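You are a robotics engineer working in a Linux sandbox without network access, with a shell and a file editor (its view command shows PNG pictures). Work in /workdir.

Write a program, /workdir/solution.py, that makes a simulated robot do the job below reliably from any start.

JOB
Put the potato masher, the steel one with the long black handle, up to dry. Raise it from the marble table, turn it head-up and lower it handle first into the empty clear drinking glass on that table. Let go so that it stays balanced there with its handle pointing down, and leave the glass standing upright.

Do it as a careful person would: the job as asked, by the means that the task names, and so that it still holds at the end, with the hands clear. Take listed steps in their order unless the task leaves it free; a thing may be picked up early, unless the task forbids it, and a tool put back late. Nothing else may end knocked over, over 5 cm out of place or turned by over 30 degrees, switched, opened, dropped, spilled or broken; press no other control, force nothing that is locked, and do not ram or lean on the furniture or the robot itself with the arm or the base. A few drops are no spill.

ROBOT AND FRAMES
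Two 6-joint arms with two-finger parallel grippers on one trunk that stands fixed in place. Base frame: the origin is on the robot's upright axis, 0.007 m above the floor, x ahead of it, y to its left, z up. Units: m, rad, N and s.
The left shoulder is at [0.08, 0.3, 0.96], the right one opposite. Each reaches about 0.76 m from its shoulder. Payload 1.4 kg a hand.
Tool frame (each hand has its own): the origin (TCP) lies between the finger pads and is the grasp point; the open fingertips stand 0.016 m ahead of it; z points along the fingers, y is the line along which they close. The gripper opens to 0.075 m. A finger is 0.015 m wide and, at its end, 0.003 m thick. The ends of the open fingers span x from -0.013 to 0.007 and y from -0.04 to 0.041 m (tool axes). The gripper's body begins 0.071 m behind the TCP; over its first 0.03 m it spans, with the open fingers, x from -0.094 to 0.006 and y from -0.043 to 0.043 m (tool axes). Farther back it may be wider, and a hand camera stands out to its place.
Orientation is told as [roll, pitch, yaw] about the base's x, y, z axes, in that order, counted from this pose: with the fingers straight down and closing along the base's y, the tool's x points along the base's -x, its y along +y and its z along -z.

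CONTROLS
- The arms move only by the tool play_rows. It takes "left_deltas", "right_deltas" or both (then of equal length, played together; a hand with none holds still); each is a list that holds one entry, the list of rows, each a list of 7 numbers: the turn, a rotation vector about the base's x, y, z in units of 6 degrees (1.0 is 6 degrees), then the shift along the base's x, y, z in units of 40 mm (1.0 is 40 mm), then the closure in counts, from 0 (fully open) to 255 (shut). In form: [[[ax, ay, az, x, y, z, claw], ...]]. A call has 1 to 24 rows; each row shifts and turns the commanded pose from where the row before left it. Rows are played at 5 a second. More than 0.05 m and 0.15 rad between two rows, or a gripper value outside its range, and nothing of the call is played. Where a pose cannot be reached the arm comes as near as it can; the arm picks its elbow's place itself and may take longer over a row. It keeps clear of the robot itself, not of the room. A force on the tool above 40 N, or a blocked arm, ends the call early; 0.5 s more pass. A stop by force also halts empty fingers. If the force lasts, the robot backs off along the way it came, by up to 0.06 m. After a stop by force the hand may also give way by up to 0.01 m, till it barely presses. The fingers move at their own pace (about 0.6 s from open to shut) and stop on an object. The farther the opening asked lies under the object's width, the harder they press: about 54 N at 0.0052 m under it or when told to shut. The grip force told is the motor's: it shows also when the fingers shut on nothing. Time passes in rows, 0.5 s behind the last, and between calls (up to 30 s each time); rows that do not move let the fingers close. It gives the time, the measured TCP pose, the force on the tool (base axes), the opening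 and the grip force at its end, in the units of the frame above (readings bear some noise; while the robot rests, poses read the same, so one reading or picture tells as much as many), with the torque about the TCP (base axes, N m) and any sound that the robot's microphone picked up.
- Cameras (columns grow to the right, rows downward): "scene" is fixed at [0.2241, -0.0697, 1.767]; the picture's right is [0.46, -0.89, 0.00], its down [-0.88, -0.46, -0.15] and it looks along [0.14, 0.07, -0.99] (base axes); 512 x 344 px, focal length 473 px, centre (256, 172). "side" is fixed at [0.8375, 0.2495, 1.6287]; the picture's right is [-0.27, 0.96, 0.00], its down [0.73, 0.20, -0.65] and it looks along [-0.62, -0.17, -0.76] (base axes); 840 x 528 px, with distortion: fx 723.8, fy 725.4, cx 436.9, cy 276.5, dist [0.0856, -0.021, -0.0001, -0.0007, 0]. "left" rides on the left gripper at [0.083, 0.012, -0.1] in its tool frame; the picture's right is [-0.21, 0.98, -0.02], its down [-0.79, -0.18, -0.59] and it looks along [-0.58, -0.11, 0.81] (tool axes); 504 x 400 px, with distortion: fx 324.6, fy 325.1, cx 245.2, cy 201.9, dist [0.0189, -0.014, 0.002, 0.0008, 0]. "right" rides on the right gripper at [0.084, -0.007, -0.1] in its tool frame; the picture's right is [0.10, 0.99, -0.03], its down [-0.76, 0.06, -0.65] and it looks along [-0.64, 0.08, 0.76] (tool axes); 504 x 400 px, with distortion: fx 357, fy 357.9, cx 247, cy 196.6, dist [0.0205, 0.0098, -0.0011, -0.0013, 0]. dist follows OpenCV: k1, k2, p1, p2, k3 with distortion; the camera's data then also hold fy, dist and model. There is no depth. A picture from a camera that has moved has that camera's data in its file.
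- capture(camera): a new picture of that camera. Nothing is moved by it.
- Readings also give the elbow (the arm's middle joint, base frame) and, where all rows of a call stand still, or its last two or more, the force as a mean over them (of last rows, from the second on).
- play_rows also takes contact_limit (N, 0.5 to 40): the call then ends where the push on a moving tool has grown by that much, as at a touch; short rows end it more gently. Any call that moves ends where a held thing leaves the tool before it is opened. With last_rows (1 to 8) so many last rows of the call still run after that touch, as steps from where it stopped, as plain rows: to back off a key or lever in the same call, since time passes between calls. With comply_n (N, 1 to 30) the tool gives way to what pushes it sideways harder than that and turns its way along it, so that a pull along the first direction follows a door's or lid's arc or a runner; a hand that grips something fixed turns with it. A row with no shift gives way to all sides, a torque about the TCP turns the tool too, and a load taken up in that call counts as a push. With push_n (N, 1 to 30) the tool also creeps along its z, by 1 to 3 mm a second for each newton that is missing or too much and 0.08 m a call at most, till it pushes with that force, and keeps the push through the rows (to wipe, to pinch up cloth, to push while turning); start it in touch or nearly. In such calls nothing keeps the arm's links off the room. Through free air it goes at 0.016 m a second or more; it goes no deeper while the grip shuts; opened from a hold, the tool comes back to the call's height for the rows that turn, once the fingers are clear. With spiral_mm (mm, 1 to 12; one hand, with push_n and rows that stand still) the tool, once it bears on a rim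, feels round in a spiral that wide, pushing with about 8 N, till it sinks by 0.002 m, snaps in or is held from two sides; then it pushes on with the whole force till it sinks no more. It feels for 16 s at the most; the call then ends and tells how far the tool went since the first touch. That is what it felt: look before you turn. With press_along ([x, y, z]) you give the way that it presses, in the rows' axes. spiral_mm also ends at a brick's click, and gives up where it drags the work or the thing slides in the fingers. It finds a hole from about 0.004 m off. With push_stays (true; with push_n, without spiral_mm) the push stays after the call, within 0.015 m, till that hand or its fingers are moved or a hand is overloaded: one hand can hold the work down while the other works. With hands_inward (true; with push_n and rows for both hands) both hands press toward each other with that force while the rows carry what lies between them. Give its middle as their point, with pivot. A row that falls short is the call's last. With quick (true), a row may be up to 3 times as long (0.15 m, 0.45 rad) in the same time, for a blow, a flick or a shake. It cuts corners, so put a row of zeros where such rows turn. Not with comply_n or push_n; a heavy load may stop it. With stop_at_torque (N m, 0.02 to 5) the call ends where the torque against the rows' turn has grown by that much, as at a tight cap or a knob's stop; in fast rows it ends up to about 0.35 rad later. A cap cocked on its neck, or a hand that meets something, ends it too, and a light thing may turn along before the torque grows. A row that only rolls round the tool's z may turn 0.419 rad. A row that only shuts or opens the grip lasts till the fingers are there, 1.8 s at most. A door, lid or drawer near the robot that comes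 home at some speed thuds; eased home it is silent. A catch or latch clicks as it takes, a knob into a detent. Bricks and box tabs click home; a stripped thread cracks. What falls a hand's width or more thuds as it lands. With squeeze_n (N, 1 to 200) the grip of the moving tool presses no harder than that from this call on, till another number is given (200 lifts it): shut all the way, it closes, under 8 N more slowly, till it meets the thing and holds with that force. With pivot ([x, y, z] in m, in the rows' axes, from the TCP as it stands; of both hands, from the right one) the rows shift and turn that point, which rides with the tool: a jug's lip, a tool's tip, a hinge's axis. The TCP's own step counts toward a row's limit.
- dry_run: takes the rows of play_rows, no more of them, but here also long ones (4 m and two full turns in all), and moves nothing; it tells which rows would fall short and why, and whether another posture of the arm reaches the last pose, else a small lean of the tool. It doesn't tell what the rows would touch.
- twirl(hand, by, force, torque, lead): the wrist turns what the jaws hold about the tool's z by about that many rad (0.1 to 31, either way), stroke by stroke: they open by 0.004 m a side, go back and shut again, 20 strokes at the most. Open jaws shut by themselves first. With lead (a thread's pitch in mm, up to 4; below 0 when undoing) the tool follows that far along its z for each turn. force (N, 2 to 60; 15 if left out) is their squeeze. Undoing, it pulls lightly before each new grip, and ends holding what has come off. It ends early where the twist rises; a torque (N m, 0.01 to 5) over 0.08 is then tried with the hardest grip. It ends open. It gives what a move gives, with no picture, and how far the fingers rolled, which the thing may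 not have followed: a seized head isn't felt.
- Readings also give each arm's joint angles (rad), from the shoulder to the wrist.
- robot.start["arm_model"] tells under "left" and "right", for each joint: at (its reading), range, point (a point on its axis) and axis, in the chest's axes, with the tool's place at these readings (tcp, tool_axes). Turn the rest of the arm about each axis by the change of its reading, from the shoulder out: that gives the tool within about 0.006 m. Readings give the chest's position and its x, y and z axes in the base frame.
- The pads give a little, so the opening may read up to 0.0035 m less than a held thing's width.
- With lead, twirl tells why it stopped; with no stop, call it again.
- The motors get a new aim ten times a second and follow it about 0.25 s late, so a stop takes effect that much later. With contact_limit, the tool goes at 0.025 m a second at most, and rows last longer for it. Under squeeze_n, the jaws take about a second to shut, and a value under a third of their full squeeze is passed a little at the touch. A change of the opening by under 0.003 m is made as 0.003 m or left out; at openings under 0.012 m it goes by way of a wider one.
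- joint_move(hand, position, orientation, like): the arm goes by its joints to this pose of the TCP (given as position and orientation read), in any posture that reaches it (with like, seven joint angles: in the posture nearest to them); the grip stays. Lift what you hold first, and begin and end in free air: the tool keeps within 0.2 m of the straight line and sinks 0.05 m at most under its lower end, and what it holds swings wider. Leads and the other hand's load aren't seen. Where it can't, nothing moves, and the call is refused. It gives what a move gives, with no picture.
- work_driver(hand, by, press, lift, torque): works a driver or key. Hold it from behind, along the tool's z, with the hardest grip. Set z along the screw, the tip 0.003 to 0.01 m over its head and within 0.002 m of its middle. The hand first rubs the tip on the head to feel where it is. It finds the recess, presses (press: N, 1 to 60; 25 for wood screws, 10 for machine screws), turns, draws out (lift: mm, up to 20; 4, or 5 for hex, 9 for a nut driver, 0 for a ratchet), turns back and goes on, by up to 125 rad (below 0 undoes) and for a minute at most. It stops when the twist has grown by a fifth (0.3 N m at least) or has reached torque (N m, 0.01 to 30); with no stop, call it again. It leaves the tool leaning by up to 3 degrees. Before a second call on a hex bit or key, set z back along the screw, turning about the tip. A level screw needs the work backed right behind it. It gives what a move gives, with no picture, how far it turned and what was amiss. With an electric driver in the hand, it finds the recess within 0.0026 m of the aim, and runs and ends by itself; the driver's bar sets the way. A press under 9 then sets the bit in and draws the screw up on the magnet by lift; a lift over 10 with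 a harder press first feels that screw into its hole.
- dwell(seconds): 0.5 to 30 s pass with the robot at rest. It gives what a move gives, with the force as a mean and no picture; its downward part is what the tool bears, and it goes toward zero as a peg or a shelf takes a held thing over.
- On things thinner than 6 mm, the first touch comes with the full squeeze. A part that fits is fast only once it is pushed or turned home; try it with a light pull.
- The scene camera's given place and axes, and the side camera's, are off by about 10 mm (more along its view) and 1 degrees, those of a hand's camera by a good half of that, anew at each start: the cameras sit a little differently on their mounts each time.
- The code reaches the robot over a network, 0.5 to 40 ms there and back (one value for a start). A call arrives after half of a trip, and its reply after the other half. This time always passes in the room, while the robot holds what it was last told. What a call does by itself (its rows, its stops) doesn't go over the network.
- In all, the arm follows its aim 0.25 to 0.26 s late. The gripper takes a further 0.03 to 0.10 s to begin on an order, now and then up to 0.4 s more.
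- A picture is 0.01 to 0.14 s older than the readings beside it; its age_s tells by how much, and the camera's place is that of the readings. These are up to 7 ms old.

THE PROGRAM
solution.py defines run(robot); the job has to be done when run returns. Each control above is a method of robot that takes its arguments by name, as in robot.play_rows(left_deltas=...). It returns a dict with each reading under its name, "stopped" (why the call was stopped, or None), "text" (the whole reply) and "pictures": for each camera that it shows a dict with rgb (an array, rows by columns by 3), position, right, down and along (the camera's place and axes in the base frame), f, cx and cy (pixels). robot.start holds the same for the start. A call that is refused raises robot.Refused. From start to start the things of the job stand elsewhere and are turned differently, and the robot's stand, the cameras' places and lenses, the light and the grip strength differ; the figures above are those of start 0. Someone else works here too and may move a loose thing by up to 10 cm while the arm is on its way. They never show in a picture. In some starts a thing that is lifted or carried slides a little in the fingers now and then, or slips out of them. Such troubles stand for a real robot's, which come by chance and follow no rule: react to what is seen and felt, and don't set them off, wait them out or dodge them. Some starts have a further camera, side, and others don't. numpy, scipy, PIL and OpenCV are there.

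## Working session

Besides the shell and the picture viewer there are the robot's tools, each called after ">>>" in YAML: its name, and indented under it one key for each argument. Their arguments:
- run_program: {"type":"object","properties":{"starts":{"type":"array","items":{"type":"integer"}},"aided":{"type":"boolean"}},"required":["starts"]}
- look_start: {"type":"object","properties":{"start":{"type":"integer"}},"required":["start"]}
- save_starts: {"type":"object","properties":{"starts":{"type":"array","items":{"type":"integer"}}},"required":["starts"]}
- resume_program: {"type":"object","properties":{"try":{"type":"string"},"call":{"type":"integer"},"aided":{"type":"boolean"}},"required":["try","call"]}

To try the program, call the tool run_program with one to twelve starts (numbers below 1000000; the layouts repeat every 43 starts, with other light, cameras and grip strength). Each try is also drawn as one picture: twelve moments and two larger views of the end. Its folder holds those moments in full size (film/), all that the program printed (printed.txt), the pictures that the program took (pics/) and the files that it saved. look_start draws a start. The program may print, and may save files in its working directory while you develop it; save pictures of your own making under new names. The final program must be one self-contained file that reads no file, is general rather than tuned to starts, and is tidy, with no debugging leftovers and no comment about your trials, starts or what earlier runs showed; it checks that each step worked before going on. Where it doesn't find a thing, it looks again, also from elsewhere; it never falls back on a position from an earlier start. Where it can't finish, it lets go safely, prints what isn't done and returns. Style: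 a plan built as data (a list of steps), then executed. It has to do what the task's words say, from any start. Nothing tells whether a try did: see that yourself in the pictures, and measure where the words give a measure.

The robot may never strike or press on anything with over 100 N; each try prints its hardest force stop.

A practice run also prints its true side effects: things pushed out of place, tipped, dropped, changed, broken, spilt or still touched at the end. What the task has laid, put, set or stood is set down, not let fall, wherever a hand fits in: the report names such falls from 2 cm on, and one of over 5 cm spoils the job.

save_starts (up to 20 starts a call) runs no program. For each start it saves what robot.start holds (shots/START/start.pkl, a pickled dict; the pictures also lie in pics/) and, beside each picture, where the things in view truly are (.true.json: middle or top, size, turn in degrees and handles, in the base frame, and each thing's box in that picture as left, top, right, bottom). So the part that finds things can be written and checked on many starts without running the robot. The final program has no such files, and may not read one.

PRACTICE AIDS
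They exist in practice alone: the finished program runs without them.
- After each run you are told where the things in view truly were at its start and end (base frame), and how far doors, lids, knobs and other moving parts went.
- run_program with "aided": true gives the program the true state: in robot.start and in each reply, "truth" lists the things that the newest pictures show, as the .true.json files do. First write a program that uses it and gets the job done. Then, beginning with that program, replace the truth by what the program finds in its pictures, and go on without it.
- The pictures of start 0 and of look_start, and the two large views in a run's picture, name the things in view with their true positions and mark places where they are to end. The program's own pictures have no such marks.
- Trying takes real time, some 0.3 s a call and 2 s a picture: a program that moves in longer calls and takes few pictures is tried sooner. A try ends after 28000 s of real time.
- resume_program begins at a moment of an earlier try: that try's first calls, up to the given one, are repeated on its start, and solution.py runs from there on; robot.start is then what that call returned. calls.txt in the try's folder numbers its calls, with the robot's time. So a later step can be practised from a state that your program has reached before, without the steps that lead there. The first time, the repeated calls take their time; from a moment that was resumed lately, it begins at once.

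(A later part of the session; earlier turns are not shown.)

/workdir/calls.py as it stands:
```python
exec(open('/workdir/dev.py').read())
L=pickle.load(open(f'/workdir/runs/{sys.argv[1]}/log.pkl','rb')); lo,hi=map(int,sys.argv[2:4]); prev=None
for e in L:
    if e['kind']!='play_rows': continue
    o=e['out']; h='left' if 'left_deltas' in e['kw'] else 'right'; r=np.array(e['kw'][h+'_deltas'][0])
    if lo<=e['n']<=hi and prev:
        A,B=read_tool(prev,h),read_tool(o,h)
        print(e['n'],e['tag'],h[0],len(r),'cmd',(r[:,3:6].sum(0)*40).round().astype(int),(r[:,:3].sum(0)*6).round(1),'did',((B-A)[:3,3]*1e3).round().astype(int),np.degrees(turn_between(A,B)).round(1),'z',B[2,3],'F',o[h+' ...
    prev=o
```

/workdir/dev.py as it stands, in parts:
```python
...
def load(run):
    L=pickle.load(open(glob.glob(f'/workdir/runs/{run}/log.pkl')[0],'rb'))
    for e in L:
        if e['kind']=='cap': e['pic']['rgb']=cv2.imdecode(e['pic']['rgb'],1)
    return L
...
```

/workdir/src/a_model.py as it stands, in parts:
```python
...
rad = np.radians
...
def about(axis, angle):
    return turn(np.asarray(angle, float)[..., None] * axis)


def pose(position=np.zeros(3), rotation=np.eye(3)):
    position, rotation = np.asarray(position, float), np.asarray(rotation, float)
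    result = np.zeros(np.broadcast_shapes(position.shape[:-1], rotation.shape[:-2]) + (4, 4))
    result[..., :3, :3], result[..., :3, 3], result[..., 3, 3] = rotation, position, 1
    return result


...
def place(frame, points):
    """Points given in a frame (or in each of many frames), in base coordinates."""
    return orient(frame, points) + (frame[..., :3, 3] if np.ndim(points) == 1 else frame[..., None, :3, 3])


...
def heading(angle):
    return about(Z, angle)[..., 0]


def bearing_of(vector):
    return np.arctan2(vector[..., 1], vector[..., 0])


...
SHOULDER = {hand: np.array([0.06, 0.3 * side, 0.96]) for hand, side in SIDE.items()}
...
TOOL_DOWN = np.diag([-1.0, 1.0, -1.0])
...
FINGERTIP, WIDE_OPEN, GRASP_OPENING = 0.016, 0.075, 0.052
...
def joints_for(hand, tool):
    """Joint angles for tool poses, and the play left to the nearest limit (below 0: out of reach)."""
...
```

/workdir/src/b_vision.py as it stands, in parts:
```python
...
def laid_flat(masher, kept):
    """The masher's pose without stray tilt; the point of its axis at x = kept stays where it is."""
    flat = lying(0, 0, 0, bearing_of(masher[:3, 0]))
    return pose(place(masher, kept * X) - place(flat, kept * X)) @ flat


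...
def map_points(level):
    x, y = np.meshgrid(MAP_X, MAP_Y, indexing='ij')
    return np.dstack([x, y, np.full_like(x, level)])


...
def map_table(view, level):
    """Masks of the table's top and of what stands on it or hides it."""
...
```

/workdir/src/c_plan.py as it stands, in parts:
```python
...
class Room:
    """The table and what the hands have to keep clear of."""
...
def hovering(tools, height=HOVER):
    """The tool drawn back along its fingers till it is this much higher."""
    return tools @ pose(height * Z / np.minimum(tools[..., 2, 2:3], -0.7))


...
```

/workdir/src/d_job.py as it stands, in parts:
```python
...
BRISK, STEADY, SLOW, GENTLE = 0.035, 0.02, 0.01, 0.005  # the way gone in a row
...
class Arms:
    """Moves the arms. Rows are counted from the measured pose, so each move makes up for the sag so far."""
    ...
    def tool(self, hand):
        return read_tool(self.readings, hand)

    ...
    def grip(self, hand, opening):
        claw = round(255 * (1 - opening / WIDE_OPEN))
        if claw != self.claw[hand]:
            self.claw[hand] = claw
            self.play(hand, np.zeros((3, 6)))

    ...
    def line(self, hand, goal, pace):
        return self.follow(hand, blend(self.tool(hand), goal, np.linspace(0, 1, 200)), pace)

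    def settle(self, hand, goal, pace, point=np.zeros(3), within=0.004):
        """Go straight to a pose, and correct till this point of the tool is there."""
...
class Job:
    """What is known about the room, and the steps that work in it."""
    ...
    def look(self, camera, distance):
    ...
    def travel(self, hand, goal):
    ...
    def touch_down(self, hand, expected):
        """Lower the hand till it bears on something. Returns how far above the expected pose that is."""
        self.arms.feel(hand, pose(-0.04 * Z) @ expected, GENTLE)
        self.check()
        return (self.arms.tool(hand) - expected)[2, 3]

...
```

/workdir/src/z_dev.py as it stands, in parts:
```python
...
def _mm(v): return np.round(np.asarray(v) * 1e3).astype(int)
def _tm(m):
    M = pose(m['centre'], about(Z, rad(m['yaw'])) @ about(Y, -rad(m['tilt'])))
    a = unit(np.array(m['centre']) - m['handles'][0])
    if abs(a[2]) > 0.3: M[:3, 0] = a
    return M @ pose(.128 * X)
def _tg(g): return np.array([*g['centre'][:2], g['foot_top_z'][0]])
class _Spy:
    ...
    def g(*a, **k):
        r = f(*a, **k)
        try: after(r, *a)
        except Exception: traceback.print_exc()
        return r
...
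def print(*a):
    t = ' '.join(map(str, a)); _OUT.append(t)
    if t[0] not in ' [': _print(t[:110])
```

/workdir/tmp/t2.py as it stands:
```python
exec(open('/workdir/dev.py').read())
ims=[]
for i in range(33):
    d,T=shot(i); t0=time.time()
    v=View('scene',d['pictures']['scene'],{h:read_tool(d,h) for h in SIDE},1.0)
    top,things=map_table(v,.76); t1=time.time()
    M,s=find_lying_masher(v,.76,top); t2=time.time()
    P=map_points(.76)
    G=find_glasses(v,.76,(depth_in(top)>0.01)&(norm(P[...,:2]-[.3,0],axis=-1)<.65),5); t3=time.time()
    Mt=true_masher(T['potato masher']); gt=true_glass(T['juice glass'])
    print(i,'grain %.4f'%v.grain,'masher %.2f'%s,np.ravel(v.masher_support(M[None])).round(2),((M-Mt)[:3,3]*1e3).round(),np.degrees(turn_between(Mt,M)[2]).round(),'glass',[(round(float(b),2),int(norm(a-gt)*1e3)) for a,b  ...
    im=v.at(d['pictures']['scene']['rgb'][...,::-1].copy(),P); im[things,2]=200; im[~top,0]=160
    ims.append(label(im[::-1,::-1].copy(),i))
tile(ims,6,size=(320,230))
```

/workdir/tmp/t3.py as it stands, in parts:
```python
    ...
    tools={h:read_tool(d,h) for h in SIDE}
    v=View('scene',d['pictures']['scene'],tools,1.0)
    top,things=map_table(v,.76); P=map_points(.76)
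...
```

```bash
cd /workdir && sed -i "s/d\['pictures'\]\['scene'\],tools,1.0/d['pictures']['scene'],d,1.0/" tmp/t3.py && sed -i "s/{h:read_tool(d,h) for h in SIDE},1.0/d,1.0/; s/int(norm(a-gt)\*1e3)/int(norm(a[:3,3]-gt)*1e3)/" tmp/t2.py && python tmp/t2.py | cut -c1-150 && python tmp/t3.py 0 1
```

```text
0 grain 0.0056 masher 0.85 [0.95 0.77] [-14.   5.   4.] 0.0 glass [(0.87, 22), (0.56, 184), (0.52, 198), (0.49, 166), (0.48, 145)] 0.0 0.6 0.6
1 grain 0.0033 masher 0.89 [0.97 0.81] [ 5.  2. -1.] -1.0 glass [(0.84, 2), (0.75, 3), (0.65, 270), (0.57, 187), (0.53, 370)] 0.0 0.6 0.8
2 grain 0.0060 masher 0.86 [0.98 0.76] [ 5. -0. -0.] -0.0 glass [(0.73, 8), (0.55, 335), (0.51, 313), (0.42, 156), (0.39, 235)] 0.0 0.5 0.7
3 grain 0.0060 masher 0.85 [0.94 0.76] [-2. 28.  7.] -1.0 glass [(0.58, 33), (0.57, 285), (0.53, 367), (0.5, 254), (0.47, 278)] 0.0 0.5 0.9
4 grain 0.0035 masher 0.88 [0.97 0.8 ] [ 8. -5.  0.] 0.0 glass [(0.84, 10), (0.56, 315), (0.53, 160), (0.5, 303), (0.45, 324)] 0.0 0.5 0.6
5 grain 0.0029 masher 0.91 [0.97 0.85] [-8.  2. 13.] 1.0 glass [(0.84, 23), (0.71, 189), (0.57, 177), (0.55, 189), (0.51, 307)] 0.0 0.5 0.8
6 grain 0.0050 masher 0.89 [0.96 0.82] [-11. -11.   0.] -1.0 glass [(0.7, 11), (0.61, 16), (0.57, 32), (0.45, 201), (0.44, 175)] 0.0 0.5 0.7
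7 grain 0.0032 masher 0.83 [0.97 0.69] [21.  2.  4.] -1.0 glass [(0.81, 16), (0.68, 17), (0.5, 212), (0.48, 628), (0.43, 338)] 0.0 0.5 0.6
8 grain 0.0057 masher 0.82 [0.93 0.76] [ -6. -10.  10.] -3.0 glass [(0.8, 22), (0.47, 303), (0.42, 326), (0.35, 314), (0.34, 314)] 0.0 0.5 0.6
9 grain 0.0037 masher 0.87 [0.98 0.77] [14. -6. -5.] -0.0 glass [(0.88, 9), (0.79, 16), (0.7, 401), (0.57, 415), (0.52, 173)] 0.0 0.5 0.8
10 grain 0.0027 masher 0.87 [0.98 0.77] [-11.   6.  13.] 0.0 glass [(0.86, 21), (0.68, 192), (0.56, 194), (0.55, 194), (0.53, 195)] 0.0 0.5 0.7
11 grain 0.0039 masher 0.73 [0.96 0.51] [-5. -1. -4.] -0.0 glass [(0.71, 5), (0.49, 249), (0.44, 312), (0.4, 24), (0.39, 183)] 0.0 0.5 0.6
12 grain 0.0051 masher 0.72 [0.92 0.53] [-18.   4.  10.] 0.0 glass [(0.86, 8), (0.75, 7), (0.36, 228), (0.35, 355), (0.35, 244)] 0.0 0.5 0.6
13 grain 0.0070 masher 0.86 [0.97 0.77] [ -2. -10.  -7.] 1.0 glass [(0.73, 14), (0.41, 283), (0.39, 243), (0.38, 224), (0.38, 34)] 0.0 0.5 0.8
14 grain 0.0040 masher 0.71 [0.82 0.63] [-4. -5.  3.] 1.0 glass [(0.79, 20), (0.5, 129), (0.45, 115), (0.4, 97), (0.39, 459)] 0.0 0.4 0.7
15 grain 0.0033 masher 0.89 [0.98 0.83] [-4. -4. -0.] -1.0 glass [(0.77, 6), (0.72, 28), (0.45, 162), (0.37, 180), (0.33, 271)] 0.0 0.5 0.7
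16 grain 0.0057 masher 0.84 [0.97 0.73] [-5. -1. 10.] 1.0 glass [(0.73, 7), (0.56, 15), (0.53, 210), (0.49, 214), (0.38, 117)] 0.0 0.5 0.6
17 grain 0.0024 masher 0.87 [0.94 0.82] [-4.  4.  9.] -1.0 glass [(0.88, 9), (0.55, 392), (0.53, 448), (0.51, 381), (0.49, 361)] 0.0 0.5 0.8
18 grain 0.0062 masher 0.82 [0.96 0.7 ] [18. 11.  6.] -1.0 glass [(0.75, 25), (0.43, 309), (0.41, 171), (0.4, 324), (0.4, 299)] 0.0 0.5 0.5
19 grain 0.0041 masher 0.89 [0.97 0.82] [ 6. 31.  4.] -1.0 glass [(0.78, 27), (0.69, 26), (0.48, 256), (0.44, 222), (0.43, 208)] 0.0 0.5 0.7
20 grain 0.0027 masher 0.89 [0.98 0.84] [ 10.   2. -12.] 1.0 glass [(0.7, 4), (0.6, 10), (0.51, 193), (0.45, 145), (0.43, 16)] 0.0 0.5 0.6
21 grain 0.0029 masher 0.83 [0.97 0.7 ] [16. -5.  2.] -0.0 glass [(0.87, 14), (0.77, 16), (0.75, 10), (0.6, 443), (0.41, 259)] 0.0 0.5 0.7
22 grain 0.0029 masher 0.65 [0.66 0.65] [28. -6.  1.] 4.0 glass [(0.85, 18), (0.77, 23), (0.75, 17), (0.52, 124), (0.51, 99)] 0.0 0.4 0.6
23 grain 0.0030 masher 0.85 [0.96 0.76] [ 3. 11. -3.] 2.0 glass [(0.87, 14), (0.77, 13), (0.54, 214), (0.44, 172), (0.4, 225)] 0.0 0.5 0.6
24 grain 0.0030 masher 0.89 [0.97 0.82] [-18. -19.  -8.] 0.0 glass [(0.89, 19), (0.64, 515), (0.59, 190), (0.57, 467), (0.57, 523)] 0.0 0.5 0.7
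25 grain 0.0052 masher 0.87 [0.98 0.79] [ -9. -13.  -0.] -0.0 glass [(0.58, 12), (0.46, 370), (0.42, 66), (0.41, 403), (0.38, 43)] 0.0 0.5 0.7
26 grain 0.0083 masher 0.84 [0.92 0.8 ] [ 6. -3. 27.] 1.0 glass [(0.69, 21), (0.63, 309), (0.55, 312), (0.41, 207), (0.4, 392)] 0.0 0.5 0.7
27 grain 0.0057 masher 0.84 [0.98 0.74] [ 3.  5. -6.] 0.0 glass [(0.8, 10), (0.7, 16), (0.68, 8), (0.53, 393), (0.4, 377)] 0.0 0.5 0.8
28 grain 0.0035 masher 0.69 [0.86 0.57] [ 7.  2. 16.] -1.0 glass [(0.87, 11), (0.78, 14), (0.77, 11), (0.75, 13), (0.55, 284)] 0.0 0.5 0.7
29 grain 0.0032 masher 0.86 [0.96 0.79] [17.  7. -8.] -1.0 glass [(0.84, 26), (0.72, 22), (0.48, 422), (0.42, 312), (0.37, 404)] 0.0 0.5 0.5
30 grain 0.0043 masher 0.79 [0.97 0.65] [14.  1. -5.] -3.0 glass [(0.86, 9), (0.77, 16), (0.73, 5), (0.43, 412), (0.41, 384)] 0.0 0.5 0.7
31 grain 0.0072 masher 0.81 [0.94 0.7 ] [ 1. -6. -9.] -1.0 glass [(0.79, 7), (0.69, 6), (0.65, 16), (0.37, 265), (0.33, 109)] 0.0 0.5 0.7
32 grain 0.0049 masher 0.85 [0.98 0.72] [-7. 29. -3.] 0.0 glass [(0.84, 29), (0.63, 448), (0.61, 473), (0.6, 111), (0.5, 157)] 0.0 0.5 0.6
2.0 h [0.392 0.196] yaw -172 g [ 0.485 -0.061] rad [0.35, 0.6] | l x-0.12 p0 r0 s0 e0.97 0.4s
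3.0 h [0.483 0.346] yaw 11 g [0.531 0.11 ] rad [0.43, 0.77] | l x-0.12 p0 r0 s0 e0.92 0.4s
9.0 h [0.389 0.11 ] yaw 179 g [ 0.635 -0.103] rad [0.38, 0.53] | l x-0.15 p10 r0 s0 e1.00 0.6s
11.0 h [ 0.585 -0.022] yaw -24 g [ 0.499 -0.238] rad [0.62, 0.59] | l x-0.15 p37 r0 s0 e0.88 0.4s
13.0 h [0.643 0.234] yaw 72 g [0.637 0.031] rad [0.59, 0.79] | l x-0.12 p26 r-24 s0 e1.00 0.3s
14.0 h [0.711 0.014] yaw -157 g [ 0.461 -0.02 ] rad [0.71, 0.72] | r x-0.05 p39 r-12 s20 e0.47 0.3s
16.0 h [0.569 0.034] yaw -31 g [ 0.461 -0.119] rad [0.57, 0.61] | l x-0.18 p20 r0 s0 e1.00 0.4s
18.0 h [0.588 0.051] yaw 134 g [ 0.719 -0.103] rad [0.58, 0.63] | l x0.00 p20 r0 s0 e1.00 0.1s
20.0 h [0.657 0.111] yaw -37 g [ 0.583 -0.045] rad [0.63, 0.72] | l x-0.18 p37 r0 s0 e0.77 0.4s
21.0 h [ 0.461 -0.156] yaw -130 g [0.718 0.1  ] rad [0.61, 0.43] | r x-0.12 p10 r0 s0 e1.00 0.7s
24.0 h [0.612 0.347] yaw 10 g [ 0.598 -0.113] rad [0.55, 0.85] | l x-0.12 p29 r0 s0 e0.80 0.5s
25.0 h [0.636 0.071] yaw 32 g [ 0.534 -0.25 ] rad [0.62, 0.69] | l x-0.12 p43 r-24 s0 e1.00 0.5s
26.0 h [0.72  0.203] yaw -1 g [0.563 0.031] rad [0.67, 0.83] | l x-0.20 p37 r0 s0 e1.00 0.3s
29.0 h [0.6 0.1] yaw 48 g [ 0.511 -0.206] rad [0.58, 0.67] | l x-0.05 p43 r-24 s0 e0.46 0.3s
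{0: 19, 1: 14}
```

>>> run_program:
  starts: [18,32,13,14,25,26,29,2]
  aided: true

```text
start 18: the program ran to its end; ended at 187 s after 144 calls; force stops 0; side effects: none; picture: runs/024_start18/film.png
truly, at the start (base frame, m): potato masher middle [0.566, 0.074, 0.764], turned 134.0 degrees; juice glass middle [0.719, -0.103, 0.804], turned 162.0 degrees
truly, at the end (base frame, m): potato masher middle [0.704, -0.081, 0.88], turned 124.0 degrees; juice glass middle [0.72, -0.107, 0.804], turned 162.0 degrees
Done: the masher stands handle down in the glass.

start 32: the program ran to its end; ended at 161 s after 130 calls; force stops 0; side effects: none; picture: runs/024_start32/film.png
truly, at the start (base frame, m): potato masher middle [0.447, 0.13, 0.776], turned 177.0 degrees; juice glass middle [0.695, -0.13, 0.816], turned 6.0 degrees; ladle middle [0.62, 0.45, 0.807], turned -105.0 degrees; paper napkin middle [0.328, 0.556, 0.764], its own corners [[0.324, 0.669, 0.765], [0.215, 0.552, 0.764], [0.332, 0.443, 0.764], [0.441, 0.56, 0.764]], 100% lying open; banknote middle [0.202, 0.629, 0.764], its own corners [[0.124, 0.657, 0.764], [0.228, 0.549, 0.764], [0.281, 0.601, 0.764], [0.177, 0.709, 0.764]], 100% lying open; wiping cloth middle [0.505, 0.673, 0.765], its own corners [[0.485, 0.797, 0.767], [0.383, 0.69, 0.765], [0.524, 0.554, 0.765], [0.626, 0.661, 0.765]], 100% lying open; banknote middle [0.267, 0.692, 0.764], its own corners [[0.187, 0.714, 0.764], [0.298, 0.614, 0.764], [0.347, 0.669, 0.764], [0.236, 0.769, 0.765]], 100% lying open
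truly, at the end (base frame, m): potato masher middle [0.68, -0.106, 0.892], turned 132.0 degrees; juice glass middle [0.696, -0.131, 0.816], turned 7.0 degrees; paper napkin middle [0.328, 0.556, 0.764], its own corners [[0.324, 0.669, 0.765], [0.215, 0.552, 0.764], [0.332, 0.443, 0.764], [0.441, 0.56, 0.764]], 100% lying open; banknote middle [0.202, 0.629, 0.764], its own corners [[0.124, 0.657, 0.764], [0.228, 0.549, 0.764], [0.281, 0.601, 0.764], [0.177, 0.709, 0.764]], 100% lying open; banknote middle [0.267, 0.692, 0.764], its own corners [[0.187, 0.714, 0.764], [0.298, 0.614, 0.764], [0.347, 0.669, 0.764], [0.236, 0.769, 0.765]], 100% lying open; baklava piece middle [0.076, 0.755, 0.781], turned -136.0 degrees; baklava piece middle [0.13, 0.805, 0.781], turned -134.0 degrees; baklava piece middle [0.038, 0.797, 0.781], turned -133.0 degrees; wiping cloth middle [0.505, 0.673, 0.765], its own corners [[0.485, 0.797, 0.767], [0.383, 0.69, 0.765], [0.524, 0.554, 0.765], [0.626, 0.661, 0.765]], 100% lying open; baklava tray middle [0.064, 0.823, 0.773], turned -46.0 degrees; baklava piece middle [0.092, 0.849, 0.781], turned -137.0 degrees
Done: the masher stands handle down in the glass.

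start 13: the program ran to its end; ended at 196 s after 156 calls; force stops 0; side effects: none; picture: runs/024_start13/film.png
truly, at the start (base frame, m): potato masher middle [0.653, 0.264, 0.776], turned 72.0 degrees; juice glass middle [0.637, 0.031, 0.817], turned -43.0 degrees; ladle middle [0.501, 0.451, 0.808], turned -114.0 degrees; paper napkin middle [0.151, 0.546, 0.765], its own corners [[0.142, 0.659, 0.765], [0.038, 0.537, 0.765], [0.16, 0.433, 0.765], [0.264, 0.555, 0.765]], 100% lying open; wiping cloth middle [0.322, 0.671, 0.765], its own corners [[0.296, 0.794, 0.768], [0.199, 0.682, 0.765], [0.347, 0.553, 0.766], [0.444, 0.664, 0.765]], 100% lying open
truly, at the end (base frame, m): potato masher middle [0.643, 0.057, 0.893], turned 81.0 degrees; juice glass middle [0.639, 0.027, 0.817], turned -36.0 degrees; paper napkin middle [0.151, 0.546, 0.765], its own corners [[0.142, 0.659, 0.765], [0.038, 0.537, 0.765], [0.16, 0.433, 0.765], [0.264, 0.555, 0.765]], 100% lying open; wiping cloth middle [0.322, 0.671, 0.765], its own corners [[0.296, 0.794, 0.768], [0.199, 0.682, 0.765], [0.347, 0.553, 0.766], [0.444, 0.664, 0.765]], 100% lying open; banknote middle [0.022, 0.613, 0.765], its own corners [[-0.058, 0.638, 0.764], [0.051, 0.535, 0.764], [0.102, 0.588, 0.765], [-0.007, 0.691, 0.764]], 100% lying open; ladle middle [0.501, 0.451, 0.808], turned -114.0 degrees
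Could not bring a hand over the masher: the masher is not where it was.
Done: the masher stands handle down in the glass.

start 14: the program ran to its end; ended at 184 s after 153 calls; force stops 0; side effects: none; picture: runs/024_start14/film.png
truly, at the start (base frame, m): potato masher middle [0.682, 0.002, 0.779], turned -157.0 degrees; juice glass middle [0.461, -0.02, 0.819], turned -119.0 degrees
truly, at the end (base frame, m): potato masher middle [0.48, -0.044, 0.895], turned -54.0 degrees; juice glass middle [0.461, -0.02, 0.819], turned -119.0 degrees
Done: the masher stands handle down in the glass.

start 25: the program ran to its end; ended at 176 s after 149 calls; force stops 0; side effects: none; picture: runs/024_start25/film.png
truly, at the start (base frame, m): potato masher middle [0.663, 0.088, 0.765], turned 32.0 degrees; juice glass middle [0.534, -0.25, 0.806], turned -62.0 degrees; ladle middle [0.603, 0.334, 0.797], turned -140.0 degrees; paper napkin middle [0.119, 0.546, 0.754], its own corners [[0.109, 0.659, 0.754], [0.006, 0.536, 0.754], [0.129, 0.434, 0.754], [0.232, 0.557, 0.754]], 100% lying open; wiping cloth middle [0.289, 0.673, 0.754], its own corners [[0.262, 0.796, 0.757], [0.166, 0.683, 0.754], [0.315, 0.555, 0.755], [0.411, 0.668, 0.754]], 100% lying open
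truly, at the end (base frame, m): potato masher middle [0.552, -0.226, 0.882], turned 58.0 degrees; juice glass middle [0.534, -0.25, 0.806], turned -62.0 degrees; paper napkin middle [0.119, 0.546, 0.754], its own corners [[0.109, 0.659, 0.754], [0.006, 0.536, 0.754], [0.129, 0.434, 0.754], [0.232, 0.557, 0.754]], 100% lying open; wiping cloth middle [0.289, 0.673, 0.754], its own corners [[0.262, 0.796, 0.757], [0.166, 0.683, 0.754], [0.315, 0.555, 0.755], [0.411, 0.668, 0.754]], 100% lying open; banknote middle [0.05, 0.678, 0.754], its own corners [[-0.031, 0.696, 0.754], [0.086, 0.602, 0.754], [0.132, 0.66, 0.754], [0.015, 0.754, 0.754]], 100% lying open; banknote middle [-0.011, 0.612, 0.754], its own corners [[-0.091, 0.636, 0.754], [0.019, 0.534, 0.754], [0.069, 0.588, 0.754], [-0.041, 0.69, 0.754]], 100% lying open
Done: the masher stands handle down in the glass.

start 26: the program ran to its end; ended at 52 s after 45 calls; force stops 0; side effects: none; picture: runs/024_start26/film.png
truly, at the start (base frame, m): potato masher middle [0.752, 0.202, 0.771], turned -1.0 degrees; juice glass middle [0.563, 0.031, 0.811], turned 105.0 degrees; ladle middle [0.458, 0.443, 0.802], turned -106.0 degrees; paper napkin middle [0.088, 0.525, 0.759], its own corners [[0.071, 0.637, 0.759], [-0.024, 0.507, 0.759], [0.106, 0.413, 0.759], [0.2, 0.543, 0.759]], 100% lying open; wiping cloth middle [0.249, 0.662, 0.759], its own corners [[0.214, 0.783, 0.762], [0.126, 0.665, 0.759], [0.283, 0.547, 0.76], [0.371, 0.665, 0.759]], 100% lying open
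truly, at the end (base frame, m): potato masher middle [0.833, 0.216, 0.771], turned 0.0 degrees; juice glass middle [0.563, 0.031, 0.811], turned 105.0 degrees; paper napkin middle [0.088, 0.525, 0.759], its own corners [[0.071, 0.637, 0.759], [-0.024, 0.507, 0.759], [0.106, 0.413, 0.759], [0.2, 0.543, 0.759]], 100% lying open; wiping cloth middle [0.249, 0.662, 0.759], its own corners [[0.214, 0.783, 0.762], [0.126, 0.665, 0.759], [0.283, 0.547, 0.76], [0.371, 0.665, 0.759]], 100% lying open; ladle middle [0.458, 0.443, 0.802], turned -106.0 degrees; banknote middle [0.011, 0.652, 0.759], its own corners [[-0.072, 0.665, 0.759], [0.051, 0.579, 0.759], [0.094, 0.639, 0.759], [-0.029, 0.725, 0.759]], 100% lying open; banknote middle [-0.046, 0.582, 0.759], its own corners [[-0.127, 0.6, 0.759], [-0.011, 0.506, 0.759], [0.036, 0.564, 0.759], [-0.081, 0.658, 0.759]], 100% lying open; banknote checker lamp switch middle [0.172, 0.85, 0.92], turned to 0.0 degrees (shut 0.0, open 90.0)
truly, parts that move: banknote checker lamp switch turns from 0 (shut) to 90 (open) degrees: 0 at the start, 0 to 0 on the way, 0 at the end
Could not take the masher and raise it: the fingers missed the masher.
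Could not bring a hand over the masher: no hand can take the masher to the glass.
Could not bring a hand over the masher: no hand can take the masher to the glass.
Could not bring a hand over the masher: no hand can take the masher to the glass.
Not done: bring a hand over the masher; take the masher and raise it; see that it sits in the fingers; turn it

start 29: the program ran to its end; ended at 226 s after 189 calls; force stops 0; side effects: none; picture: runs/024_start29/film.png
truly, at the start (base frame, m): potato masher middle [0.621, 0.124, 0.766], turned 48.0 degrees; juice glass middle [0.511, -0.206, 0.807], turned -61.0 degrees; ladle middle [0.541, 0.218, 0.798], turned -131.0 degrees; paper napkin middle [0.27, 0.42, 0.754], its own corners [[0.265, 0.533, 0.755], [0.157, 0.415, 0.754], [0.275, 0.307, 0.754], [0.383, 0.425, 0.754]], 100% lying open; wiping cloth middle [0.445, 0.538, 0.755], its own corners [[0.424, 0.662, 0.757], [0.323, 0.554, 0.755], [0.466, 0.42, 0.755], [0.567, 0.528, 0.755]], 100% lying open; banknote middle [0.207, 0.554, 0.754], its own corners [[0.127, 0.576, 0.754], [0.239, 0.477, 0.754], [0.288, 0.533, 0.754], [0.176, 0.632, 0.755]], 100% lying open; banknote middle [0.143, 0.491, 0.754], its own corners [[0.064, 0.519, 0.754], [0.17, 0.412, 0.754], [0.222, 0.464, 0.754], [0.117, 0.571, 0.754]], 100% lying open
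truly, at the end (base frame, m): potato masher middle [0.534, -0.185, 0.881], turned 46.0 degrees; juice glass middle [0.511, -0.206, 0.807], turned -61.0 degrees; banknote middle [0.207, 0.554, 0.754], its own corners [[0.127, 0.576, 0.754], [0.239, 0.477, 0.754], [0.288, 0.533, 0.754], [0.176, 0.632, 0.755]], 100% lying open; banknote middle [0.143, 0.491, 0.754], its own corners [[0.064, 0.519, 0.754], [0.17, 0.412, 0.754], [0.222, 0.464, 0.754], [0.117, 0.571, 0.754]], 100% lying open; paper napkin middle [0.27, 0.42, 0.754], its own corners [[0.265, 0.533, 0.755], [0.157, 0.415, 0.754], [0.275, 0.307, 0.754], [0.383, 0.425, 0.754]], 100% lying open; baklava piece middle [0.069, 0.667, 0.771], turned -133.0 degrees; baklava piece middle [0.016, 0.616, 0.771], turned -135.0 degrees; wiping cloth middle [0.445, 0.538, 0.755], its own corners [[0.424, 0.662, 0.757], [0.323, 0.554, 0.755], [0.466, 0.42, 0.755], [0.567, 0.528, 0.755]], 100% lying open; banknote checker middle [0.319, 0.763, 0.829], turned -45.0 degrees; baklava piece middle [-0.023, 0.658, 0.771], turned -133.0 degrees; baklava tray middle [0.003, 0.683, 0.763], turned -45.0 degrees
Done: the masher stands handle down in the glass.

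start 2: the program ran to its end; ended at 168 s after 141 calls; force stops 0; side effects: none; picture: runs/024_start2/film.png
truly, at the start (base frame, m): potato masher middle [0.36, 0.192, 0.775], turned -172.0 degrees; juice glass middle [0.485, -0.061, 0.815], turned -6.0 degrees; ladle middle [0.478, 0.466, 0.806], turned -107.0 degrees; paper napkin middle [0.173, 0.553, 0.763], its own corners [[0.175, 0.667, 0.763], [0.06, 0.555, 0.763], [0.172, 0.44, 0.763], [0.286, 0.552, 0.763]], 100% lying open; wiping cloth middle [0.355, 0.661, 0.763], its own corners [[0.341, 0.786, 0.766], [0.234, 0.685, 0.763], [0.369, 0.542, 0.764], [0.476, 0.644, 0.763]], 100% lying open
truly, at the end (base frame, m): potato masher middle [0.467, -0.081, 0.891], turned -135.0 degrees; juice glass middle [0.488, -0.06, 0.815], turned -10.0 degrees; paper napkin middle [0.173, 0.553, 0.763], its own corners [[0.175, 0.667, 0.763], [0.06, 0.555, 0.763], [0.172, 0.44, 0.763], [0.286, 0.552, 0.763]], 100% lying open; banknote middle [0.051, 0.633, 0.763], its own corners [[-0.026, 0.665, 0.763], [0.073, 0.552, 0.763], [0.128, 0.6, 0.763], [0.03, 0.713, 0.763]], 100% lying open; ladle middle [0.478, 0.466, 0.806], turned -107.0 degrees; wiping cloth middle [0.355, 0.661, 0.763], its own corners [[0.341, 0.786, 0.766], [0.234, 0.685, 0.763], [0.369, 0.542, 0.764], [0.476, 0.644, 0.763]], 100% lying open; banknote checker lamp switch middle [0.311, 0.86, 0.924], turned to 0.0 degrees (shut 0.0, open 90.0)
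truly, parts that move: banknote checker lamp switch turns from 0 (shut) to 90 (open) degrees: 0 at the start, 0 to 0 on the way, 0 at the end
Done: the masher stands handle down in the glass.
```

```bash
cd /workdir && cut -c1-170 runs/024_start26/trace.txt | head -24; python calls.py 024_start26 8 40; python - <<'EOF'
exec(open('/workdir/dev.py').read())
for e in load('024_start26'):
    if e['kind']=='cap': print(e['n'],e['camera'],e['truth'].get('potato masher',{}).get('centre'))
EOF
grep -h -E "ERR|agree|standing" runs/024_start{18,32,13,14,25,29,2}/trace.txt | cut -c1-120
```

```text
[0 t=0] free_hands
[0 t=0] clear_view
[2 t=5] survey
   lying 0.84
   glass [([569, 28, 778], 0.69), ([280, 575, 765], 0.48)]
   glass [([573, 22, 766], 0.66), ([575, 21, 766], 0.62)]
[6 t=11] approach
   masher [891 196 781] yaw -1 left at [-205    0] tilt 37 roll 0 skew 0 ease 0.55 ('to', array([631, 368, 781]), 60)
   fit 0.79 [0.89 0.71] moved [-7  5 10]
   head 0.71
   fit 0.47 [0.84 0.3 ] moved [13 14 21]
   head 0.34
[13 t=19] take
   touch -26
   touch -27
   width 0.0 42.5
Could not take the masher and raise it: the fingers missed the masher.
[38 t=40] free_hands
[38 t=40] clear_view
[42 t=49] survey
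   lying 0.88
   glass [([575, 47, 782], 0.7), ([289, 592, 771], 0.5)]
[43 t=49] approach
Could not bring a hand over the masher: no hand can take the masher to the glass.
10 approach l 3 cmd [0 0 0] [0. 0. 0.] did [1 0 0] [-0.1 -0.3 -0.1] z 0.8747 F [-0.8, 0.7, 0.7] w 0.052 
11 approach l 3 cmd [ 34   8 -38] [-0.3  0.6  3.5] did [ 36   7 -36] [-0.1  0.1  3.6] z 0.8383 F [-10.0, 2.2, 0.4] w 0.052 
14 take l 6 cmd [54 16 -6] [-0.2  0.5  2.1] did [56 16 -5] [-0.3  0.6  2.5] z 0.8334 F [-12.0, 1.3, -0.9] w 0.052 
15 take l 1 cmd [ 0  0 -5] [ 0. -0. -0.] did [ 0  0 -3] [0.  0.1 0. ] z 0.8304 F [0.8, -0.8, 1.7] w 0.052 
16 take l 1 cmd [ 0  0 -5] [-0.  -0.  -0.1] did [ 1  1 -3] [-0.  -0.1  0.1] z 0.8271 F [3.2, -1.2, 1.8] w 0.052 
17 take l 1 cmd [-1  0 -5] [ 0.   0.  -0.1] did [-1  1 -8] [ 0.   0.3 -0.1] z 0.8194 F [-6.5, 0.4, 2.9] w 0.052 
18 take l 1 cmd [ 0 -1 -5] [ 0.  -0.1 -0.1] did [ 0  0 -6] [ 0.  -0.1 -0. ] z 0.8136 F [9.8, -2.1, 0.2] w 0.052 
19 take l 1 cmd [ 0  0 -5] [ 0.  -0.1 -0.1] did [ 0 -2 -3] [ 0.  -0.2 -0. ] z 0.8107 F [6.6, -0.9, 1.2] w 0.052 
20 take l 1 cmd [ 0  0 -5] [ 0.  -0.  -0.1] did [-1  1 -5] [0. 0. 0.] z 0.8058 F [7.3, -1.3, 1.8] w 0.052 
21 take l 1 cmd [ 0  0 -5] [ 0.  -0.  -0.1] did [ 0  1 -5] [ 0.  -0.1 -0.1] z 0.8009 F [8.3, -0.3, 0.4] w 0.052 
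22 take l 1 cmd [-1 -1 -5] [ 0.   0.  -0.1] did [-1 -2 -4] [ 0.  -0.1 -0.3] z 0.7965 F [-1.6, 0.5, 1.6] w 0.052 
23 take l 1 cmd [ 0  0 -5] [0.  0.1 0. ] did [-1  0 -7] [0.1 0.2 0.1] z 0.7893 F [1.2, -0.3, 1.6] w 0.052 
24 take l 1 cmd [ 0  0 -5] [-0. -0. -0.] did [ 1  0 -3] [-0.1 -0.3 -0.1] z 0.7867 F [2.8, 0.2, 1.8] w 0.052 
25 take l 1 cmd [ 0  0 -5] [0.  0.1 0. ] did [-1  1 -4] [0. 0. 0.] z 0.7828 F [1.6, -1.1, 2.0] w 0.052 
26 take l 1 cmd [ 0  0 -5] [ 0.   0.1 -0. ] did [ 0  0 -2] [-0.   0.1  0. ] z 0.7812 F [-5.9, 1.4, 2.8] w 0.0518 
27 take l 1 cmd [ 0  0 -5] [ 0.  0. -0.] did [0 1 0] [ 0.  -0.1  0.1] z 0.7809 F [1.0, -0.1, 3.8] w 0.0518 
28 take l 1 cmd [ 0  0 -5] [ 0.   0.1 -0.1] did [ 0 -1  0] [-0.   0.2 -0.1] z 0.7806 F [-9.7, 1.3, 6.0] w 0.0518 
29 take l 1 cmd [0 0 9] [0. 0. 0.] did [0 0 1] [ 0.  -0.1 -0. ] z 0.7813 F [-6.7, 1.6, 3.0] w 0.052 
30 take l 3 cmd [0 0 0] [0. 0. 0.] did [ 0 -1 -1] [-0.1  0.  -0.1] z 0.7806 F [-7.7, 0.5, 3.3] w 0.032 
31 take l 1 cmd [ 0  1 -5] [0.1 0.  0. ] did [1 1 0] [-0.1 -0.1  0. ] z 0.7802 F [-5.7, 0.5, 5.4] w 0.032 
32 take l 1 cmd [ 0  0 -5] [0.1 0.  0. ] did [0 0 0] [0. 0. 0.] z 0.7798 F [0.0, -0.9, 6.4] w 0.0319 
33 take l 1 cmd [ 0  0 -5] [0.1 0.  0. ] did [ 0  0 -1] [0. 0. 0.] z 0.7793 F [0.1, -0.8, 7.9] w 0.0319 
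34 take l 1 cmd [-1  0 -5] [0.1 0.  0. ] did [0 0 0] [ 0.1 -0.1 -0. ] z 0.779 F [1.3, -0.4, 9.8] w 0.0319 
35 take l 1 cmd [-1  0 -5] [0.1 0.1 0. ] did [ 0 -1  0] [ 0.2 -0.1 -0.2] z 0.7791 F [1.7, -0.9, 10.3] w 0.0319 
36 take l 1 cmd [-1  1 -5] [-0.   0.1  0.1] did [ 0  1 -1] [-0.   0.1  0. ] z 0.7784 F [-10.7, 1.1, 11.3] w 0.0319 
37 take l 1 cmd [ 0 -2 19] [0. 0. 0.] did [ 0 -1  2] [ 0.  -0.  -0.1] z 0.78 F [-0.9, 0.3, 6.4] w 0.0319 
38 take l 3 cmd [0 0 0] [0. 0. 0.] did [ 2 -2 -1] [-0.2 -0.7 -0.1] z 0.779 F [-0.9, -1.0, 4.6] w 0.0 
39 clear_view l 3 cmd [0 0 0] [0. 0. 0.] did [ 1 17  2] [ 2.2 -0.1  2.1] z 0.7812 F [-3.4, 2.1, 5.2] w 0.0517 
40 clear_view l 7 cmd [-87 -21  94] [-2.2  0.1 -2.1] did [-93 -32  62] [-3.2  2.7 -3.4] z 0.8437 F [6.6, -0.8, -0.9] w 0.0518 
3 scene [0.752, 0.202, 0.771]
6 left [0.752, 0.202, 0.771]
9 left [0.752, 0.202, 0.771]
13 left [0.831, 0.216, 0.771]
43 scene [0.833, 0.216, 0.771]
44 scene [0.833, 0.216, 0.771]
45 scene [0.833, 0.216, 0.771]
   agree [-3 13  5] discord 1.0 parallax 48
   over tip [ -1  14 158] [ 1. -1.] ERR [-2 -1  3] [ 2. -0.] tilt 0
   in [5 6 2] tip [ 6  5 55] [-0.  0.] ERR [3 5 5] [2. 0.] tilt 0
   hidden tip [ 11 -13  12] [-9. 17.] ERR [3 0 5] [2. 1.] tilt 0
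   standing right 0.78 lean 24
   agree [ 9 31  5] discord 1.3 parallax 18
   agree [ 9 34  9] discord 1.3 parallax 21
   agree [ 8 36  9] discord 0.9 parallax 38
   over tip [ 14  34 165] [-1. -0.] ERR [ 3 -1  5] [-1. -0.] tilt 0
   agree [ 0 -5 -7] discord 1.1 parallax 20
   agree [-5  1 -1] discord 1.0 parallax 41
   over tip [ -8   0 143] [1. 0.] ERR [-1 -1  3] [-2.  0.] tilt 0
   in [-2  0 -2] tip [-1  0 47] [-0.  0.] ERR [-5  0  0] [-0.  0.] tilt 0
   hidden tip [ 15 -11  15] [-12.  15.] ERR [ 1 -2  7] [-2.  1.] tilt 0
   standing scene 0.66 lean 20
   agree [11  0  3] discord 1.0 parallax 19
   agree [11 -2  3] discord 1.0 parallax 38
   over tip [ 11  -2 172] [-3. -0.] ERR [ 8  5 -2] [-1. -3.] tilt 0
   in [0 2 1] tip [-2  1 50] [ 0. -0.] ERR [ 7  2 -1] [-1. -2.] tilt 0
   in [-2  6  2] tip [  0 -12   5] [ 3. 18.] ERR [ 4  7 -5] [-0. -4.] tilt 0
   standing scene 0.75 lean 21
   agree [-17  22  -5] discord 0.5 parallax 41
   over tip [-16  24 147] [ 1. -2.] ERR [-1  0 -1] [-2.  2.] tilt 0
   agree [ 2 -2 -2] discord 0.7 parallax 45
   over tip [  5  -3 151] [ 0. -1.] ERR [-2  3 -3] [-1.  0.] tilt 0
   in [ 0 -3  1] tip [-1 -3 52] [0. 0.] ERR [-3 -2 -3] [0. 2.] tilt 0
   in [-2 -4  1] tip [-8 12  5] [ 10. -16.] ERR [-3 -4 -3] [-0.  2.] tilt 0
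   standing scene 0.82 lean 12
   agree [0 2 4] discord 0.8 parallax 45
   over tip [  4  -1 157] [-5.  6.] ERR [0 2 4] [ 1. -1.] tilt 0
   in [-5 -1 -2] tip [-6 -1 51] [-2.  3.] ERR [-2 -3  2] [1. 1.] tilt 0
   in [0 4 2] tip [ -5 -15  12] [11. 16.] ERR [0 1 4] [ 0. -0.] tilt 0
   standing scene 0.77 lean 18
   agree [-14   1   4] discord 0.9 parallax 30
   over tip [-16   0 159] [0. 0.] ERR [-1 -6  8] [-2.  1.] tilt 0
   in [-1  4 -1] tip [ 0  3 54] [-0.  0.] ERR [ 0 -3  6] [-3.  0.] tilt 0
   in [-2  2 -2] tip [-12 -14  11] [13. 13.] ERR [-5  1  3] [-1. -1.] tilt 0
   standing scene 0.45 lean 23
   standing right 0.76 lean 19
   agree [ -1  -4 -11] discord 1.9 parallax 37
   over tip [ -5  -3 137] [ 0. -2.] ERR [-3 -4 -3] [2. 4.] tilt 0
   in [ 7 -3  6] tip [ 7 -2 53] [-0. -0.] ERR [ 2 -5  3] [2. 2.] tilt 0
   in [-4 -2 -5] tip [12  6  6] [-13. -13.] ERR [-1 -4 -3] [2. 1.] tilt 0
   standing scene 0.75 lean 22
```

View /workdir/runs/024_start26/film.png

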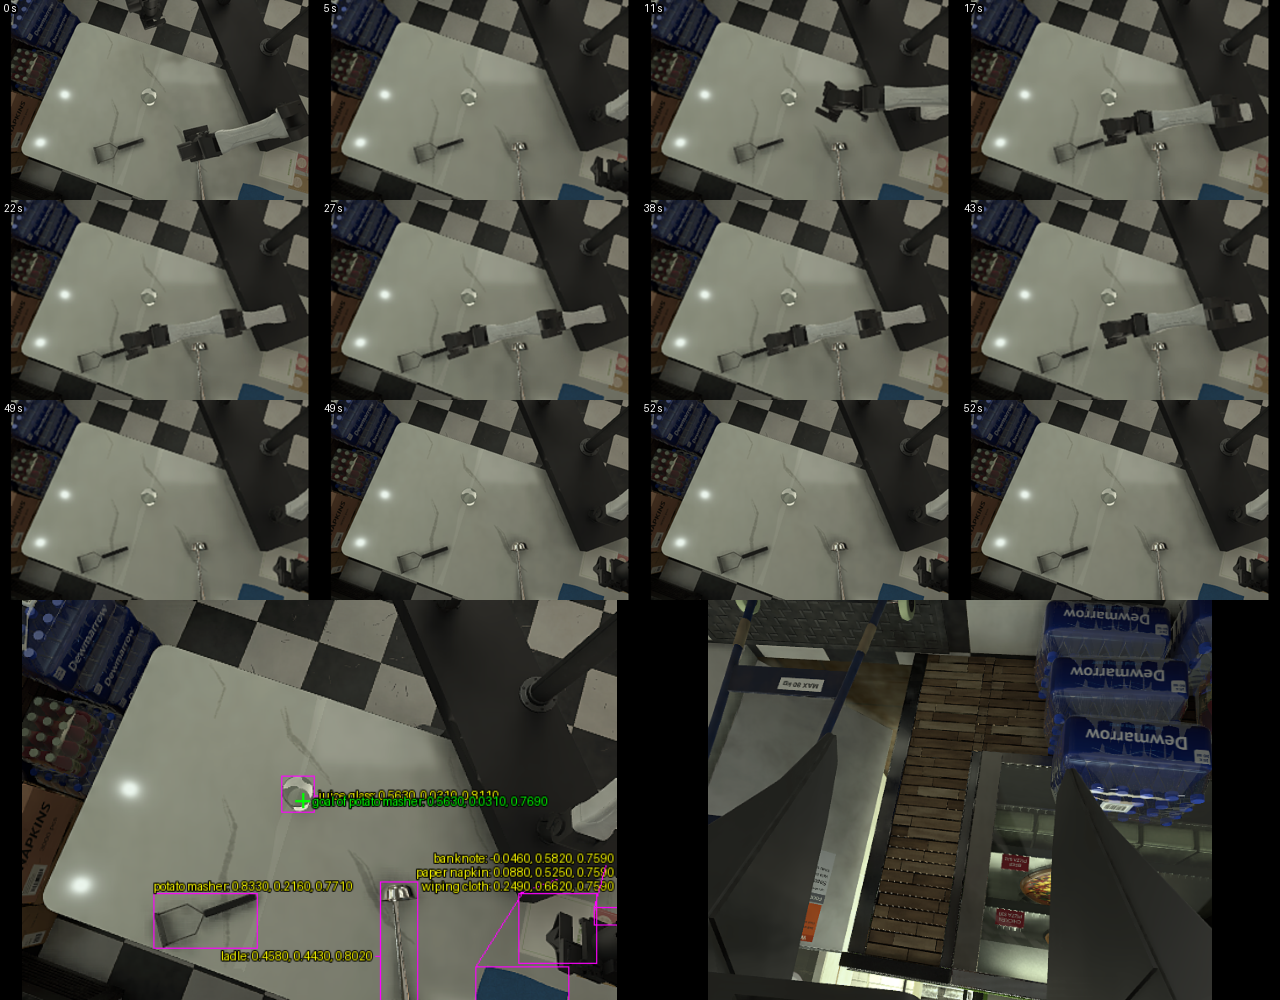

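```bash
cd /workdir && cat exp.sh; ls exp; cat > exp/d1.py <<'EOF'
def _run(robot):
    job=Job.__new__(Job); job.robot=robot; job.arms=A=Arms(robot); job.holding=job.in_glass=False; job.offset=np.zeros(3); job.grasp=None
    robot.tag='approach'
    v=job.look('scene',1.); top,things=map_table(v,.76)
    M=laid_flat(_tm(_TRUTH['potato masher']),0); g=_tg(_TRUTH['juice glass'])
    job.room=Room(g[2],top,things&(map_points(.76)[...,0]<.55)&(map_points(.76)[...,1]>.2),g); h='left'
    p=place(M,[-.205,0,.006]); b=bearing_of(p-SHOULDER[h])
    T=pose(p,about(Z,b)@about(Y,-rad(48))@TOOL_DOWN@about(Z,rad(80)))@pose(-FINGERTIP*Z)
    print('joints',joints_for(h,T))
    job.travel(h,hovering(T)); job.look(h,.2); A.settle(h,hovering(T,.05),STEADY); job.look(h,.2)
    A.grip(h,0); A.settle(h,pose(.026*Z)@T,SLOW); job.look(h,.2)
    print('touch',job.touch_down(h,T)); job.look(h,.2); print('m',_TRUTH['potato masher']['centre'])
    for k in range(4):
        A.line(h,pose(-.02*heading(b)-.004*Z)@A.tool(h),GENTLE); job.look(h,.2); print('m',_TRUTH['potato masher']['centre'],_mm(A.tool(h)[:3,3]),A.readings['left_contact_force'])
    A.line(h,pose(.05*Z)@A.tool(h),SLOW)
EOF
./exp.sh exp/d1.py
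```

```text
#!/bin/sh
cd /workdir; cat src/[a-d]_*.py exp/rb.py $1 > solution.py; python -c "import solution"
base.py
e1.py
e2.py
e3.py
e4.py
r1.py
r2.py
r3.py
r4.py
rb.py
v1.py
```

>>> resume_program:
  try: "024_start26"
  call: 42
  aided: true

```text
start 26: the program crashed; ended at 49 s after 0 calls; force stops 0; side effects: none; picture: runs/025_start26/film.png
truly, at the start (base frame, m): potato masher middle [0.752, 0.202, 0.771], turned -1.0 degrees; juice glass middle [0.563, 0.031, 0.811], turned 105.0 degrees; ladle middle [0.458, 0.443, 0.802], turned -106.0 degrees; paper napkin middle [0.088, 0.525, 0.759], its own corners [[0.071, 0.637, 0.759], [-0.024, 0.507, 0.759], [0.106, 0.413, 0.759], [0.2, 0.543, 0.759]], 100% lying open; wiping cloth middle [0.249, 0.662, 0.759], its own corners [[0.214, 0.783, 0.762], [0.126, 0.665, 0.759], [0.283, 0.547, 0.76], [0.371, 0.665, 0.759]], 100% lying open
truly, at the end (base frame, m): potato masher middle [0.833, 0.216, 0.771], turned 0.0 degrees; juice glass middle [0.563, 0.031, 0.811], turned 105.0 degrees; paper napkin middle [0.088, 0.525, 0.759], its own corners [[0.071, 0.637, 0.759], [-0.024, 0.507, 0.759], [0.106, 0.413, 0.759], [0.2, 0.543, 0.759]], 100% lying open; wiping cloth middle [0.249, 0.662, 0.759], its own corners [[0.214, 0.783, 0.762], [0.126, 0.665, 0.759], [0.283, 0.547, 0.76], [0.371, 0.665, 0.759]], 100% lying open; ladle middle [0.458, 0.443, 0.802], turned -106.0 degrees; banknote middle [0.011, 0.652, 0.759], its own corners [[-0.072, 0.665, 0.759], [0.051, 0.579, 0.759], [0.094, 0.639, 0.759], [-0.029, 0.725, 0.759]], 100% lying open; banknote middle [-0.046, 0.582, 0.759], its own corners [[-0.127, 0.6, 0.759], [-0.011, 0.506, 0.759], [0.036, 0.564, 0.759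], [-0.081, 0.658, 0.759]], 100% lying open; banknote checker lamp switch middle [0.172, 0.85, 0.92], turned to 0.0 degrees (shut 0.0, open 90.0)
truly, parts that move: banknote checker lamp switch turns from 0 (shut) to 90 (open) degrees: 0 at the start, 0 to 0 on the way, 0 at the end
Traceback (most recent call last):
KeyError: 'run'
```

```bash
cd /workdir && printf '#!/bin/sh\ncd /workdir; cat src/[a-e]_*.py src/z_dev.py $1 > solution.py; python -c "import solution"\n' > exp2.sh && chmod +x exp2.sh && ./exp2.sh exp/d1.py
```

```text
(no output)
```

>>> resume_program:
  try: "024_start26"
  call: 42
  aided: true

```text
start 26: the program ran to its end; ended at 86 s after 37 calls; force stops 0; side effects: none; picture: runs/026_start26/film.png
truly, at the start (base frame, m): potato masher middle [0.752, 0.202, 0.771], turned -1.0 degrees; juice glass middle [0.563, 0.031, 0.811], turned 105.0 degrees; ladle middle [0.458, 0.443, 0.802], turned -106.0 degrees; paper napkin middle [0.088, 0.525, 0.759], its own corners [[0.071, 0.637, 0.759], [-0.024, 0.507, 0.759], [0.106, 0.413, 0.759], [0.2, 0.543, 0.759]], 100% lying open; wiping cloth middle [0.249, 0.662, 0.759], its own corners [[0.214, 0.783, 0.762], [0.126, 0.665, 0.759], [0.283, 0.547, 0.76], [0.371, 0.665, 0.759]], 100% lying open
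truly, at the end (base frame, m): potato masher middle [0.829, 0.216, 0.771], turned 0.0 degrees; juice glass middle [0.563, 0.031, 0.811], turned 105.0 degrees; ladle middle [0.458, 0.443, 0.802], turned -106.0 degrees
truly, parts that move: banknote checker lamp switch turns from 0 (shut) to 90 (open) degrees: 0 at the start, 0 to 0 on the way, 0 at the end
joints (array([-0.196,  1.328,  0.783,  0.194,  0.056,  1.345]), np.float64(0.18859748829410328))
touch 0.0053797744749969345
m [0.834, 0.216, 0.771]
m [0.832, 0.216, 0.771] [733 219 786] [7.3, -1.6, -0.7]
m [0.832, 0.216, 0.771] [712 223 780] [5.6, -1.6, 0.9]
m [0.831, 0.216, 0.771] [696 226 779] [6.0, 0.5, 0.1]
m [0.829, 0.216, 0.771] [676 229 772] [6.3, 0.1, -0.3]
```

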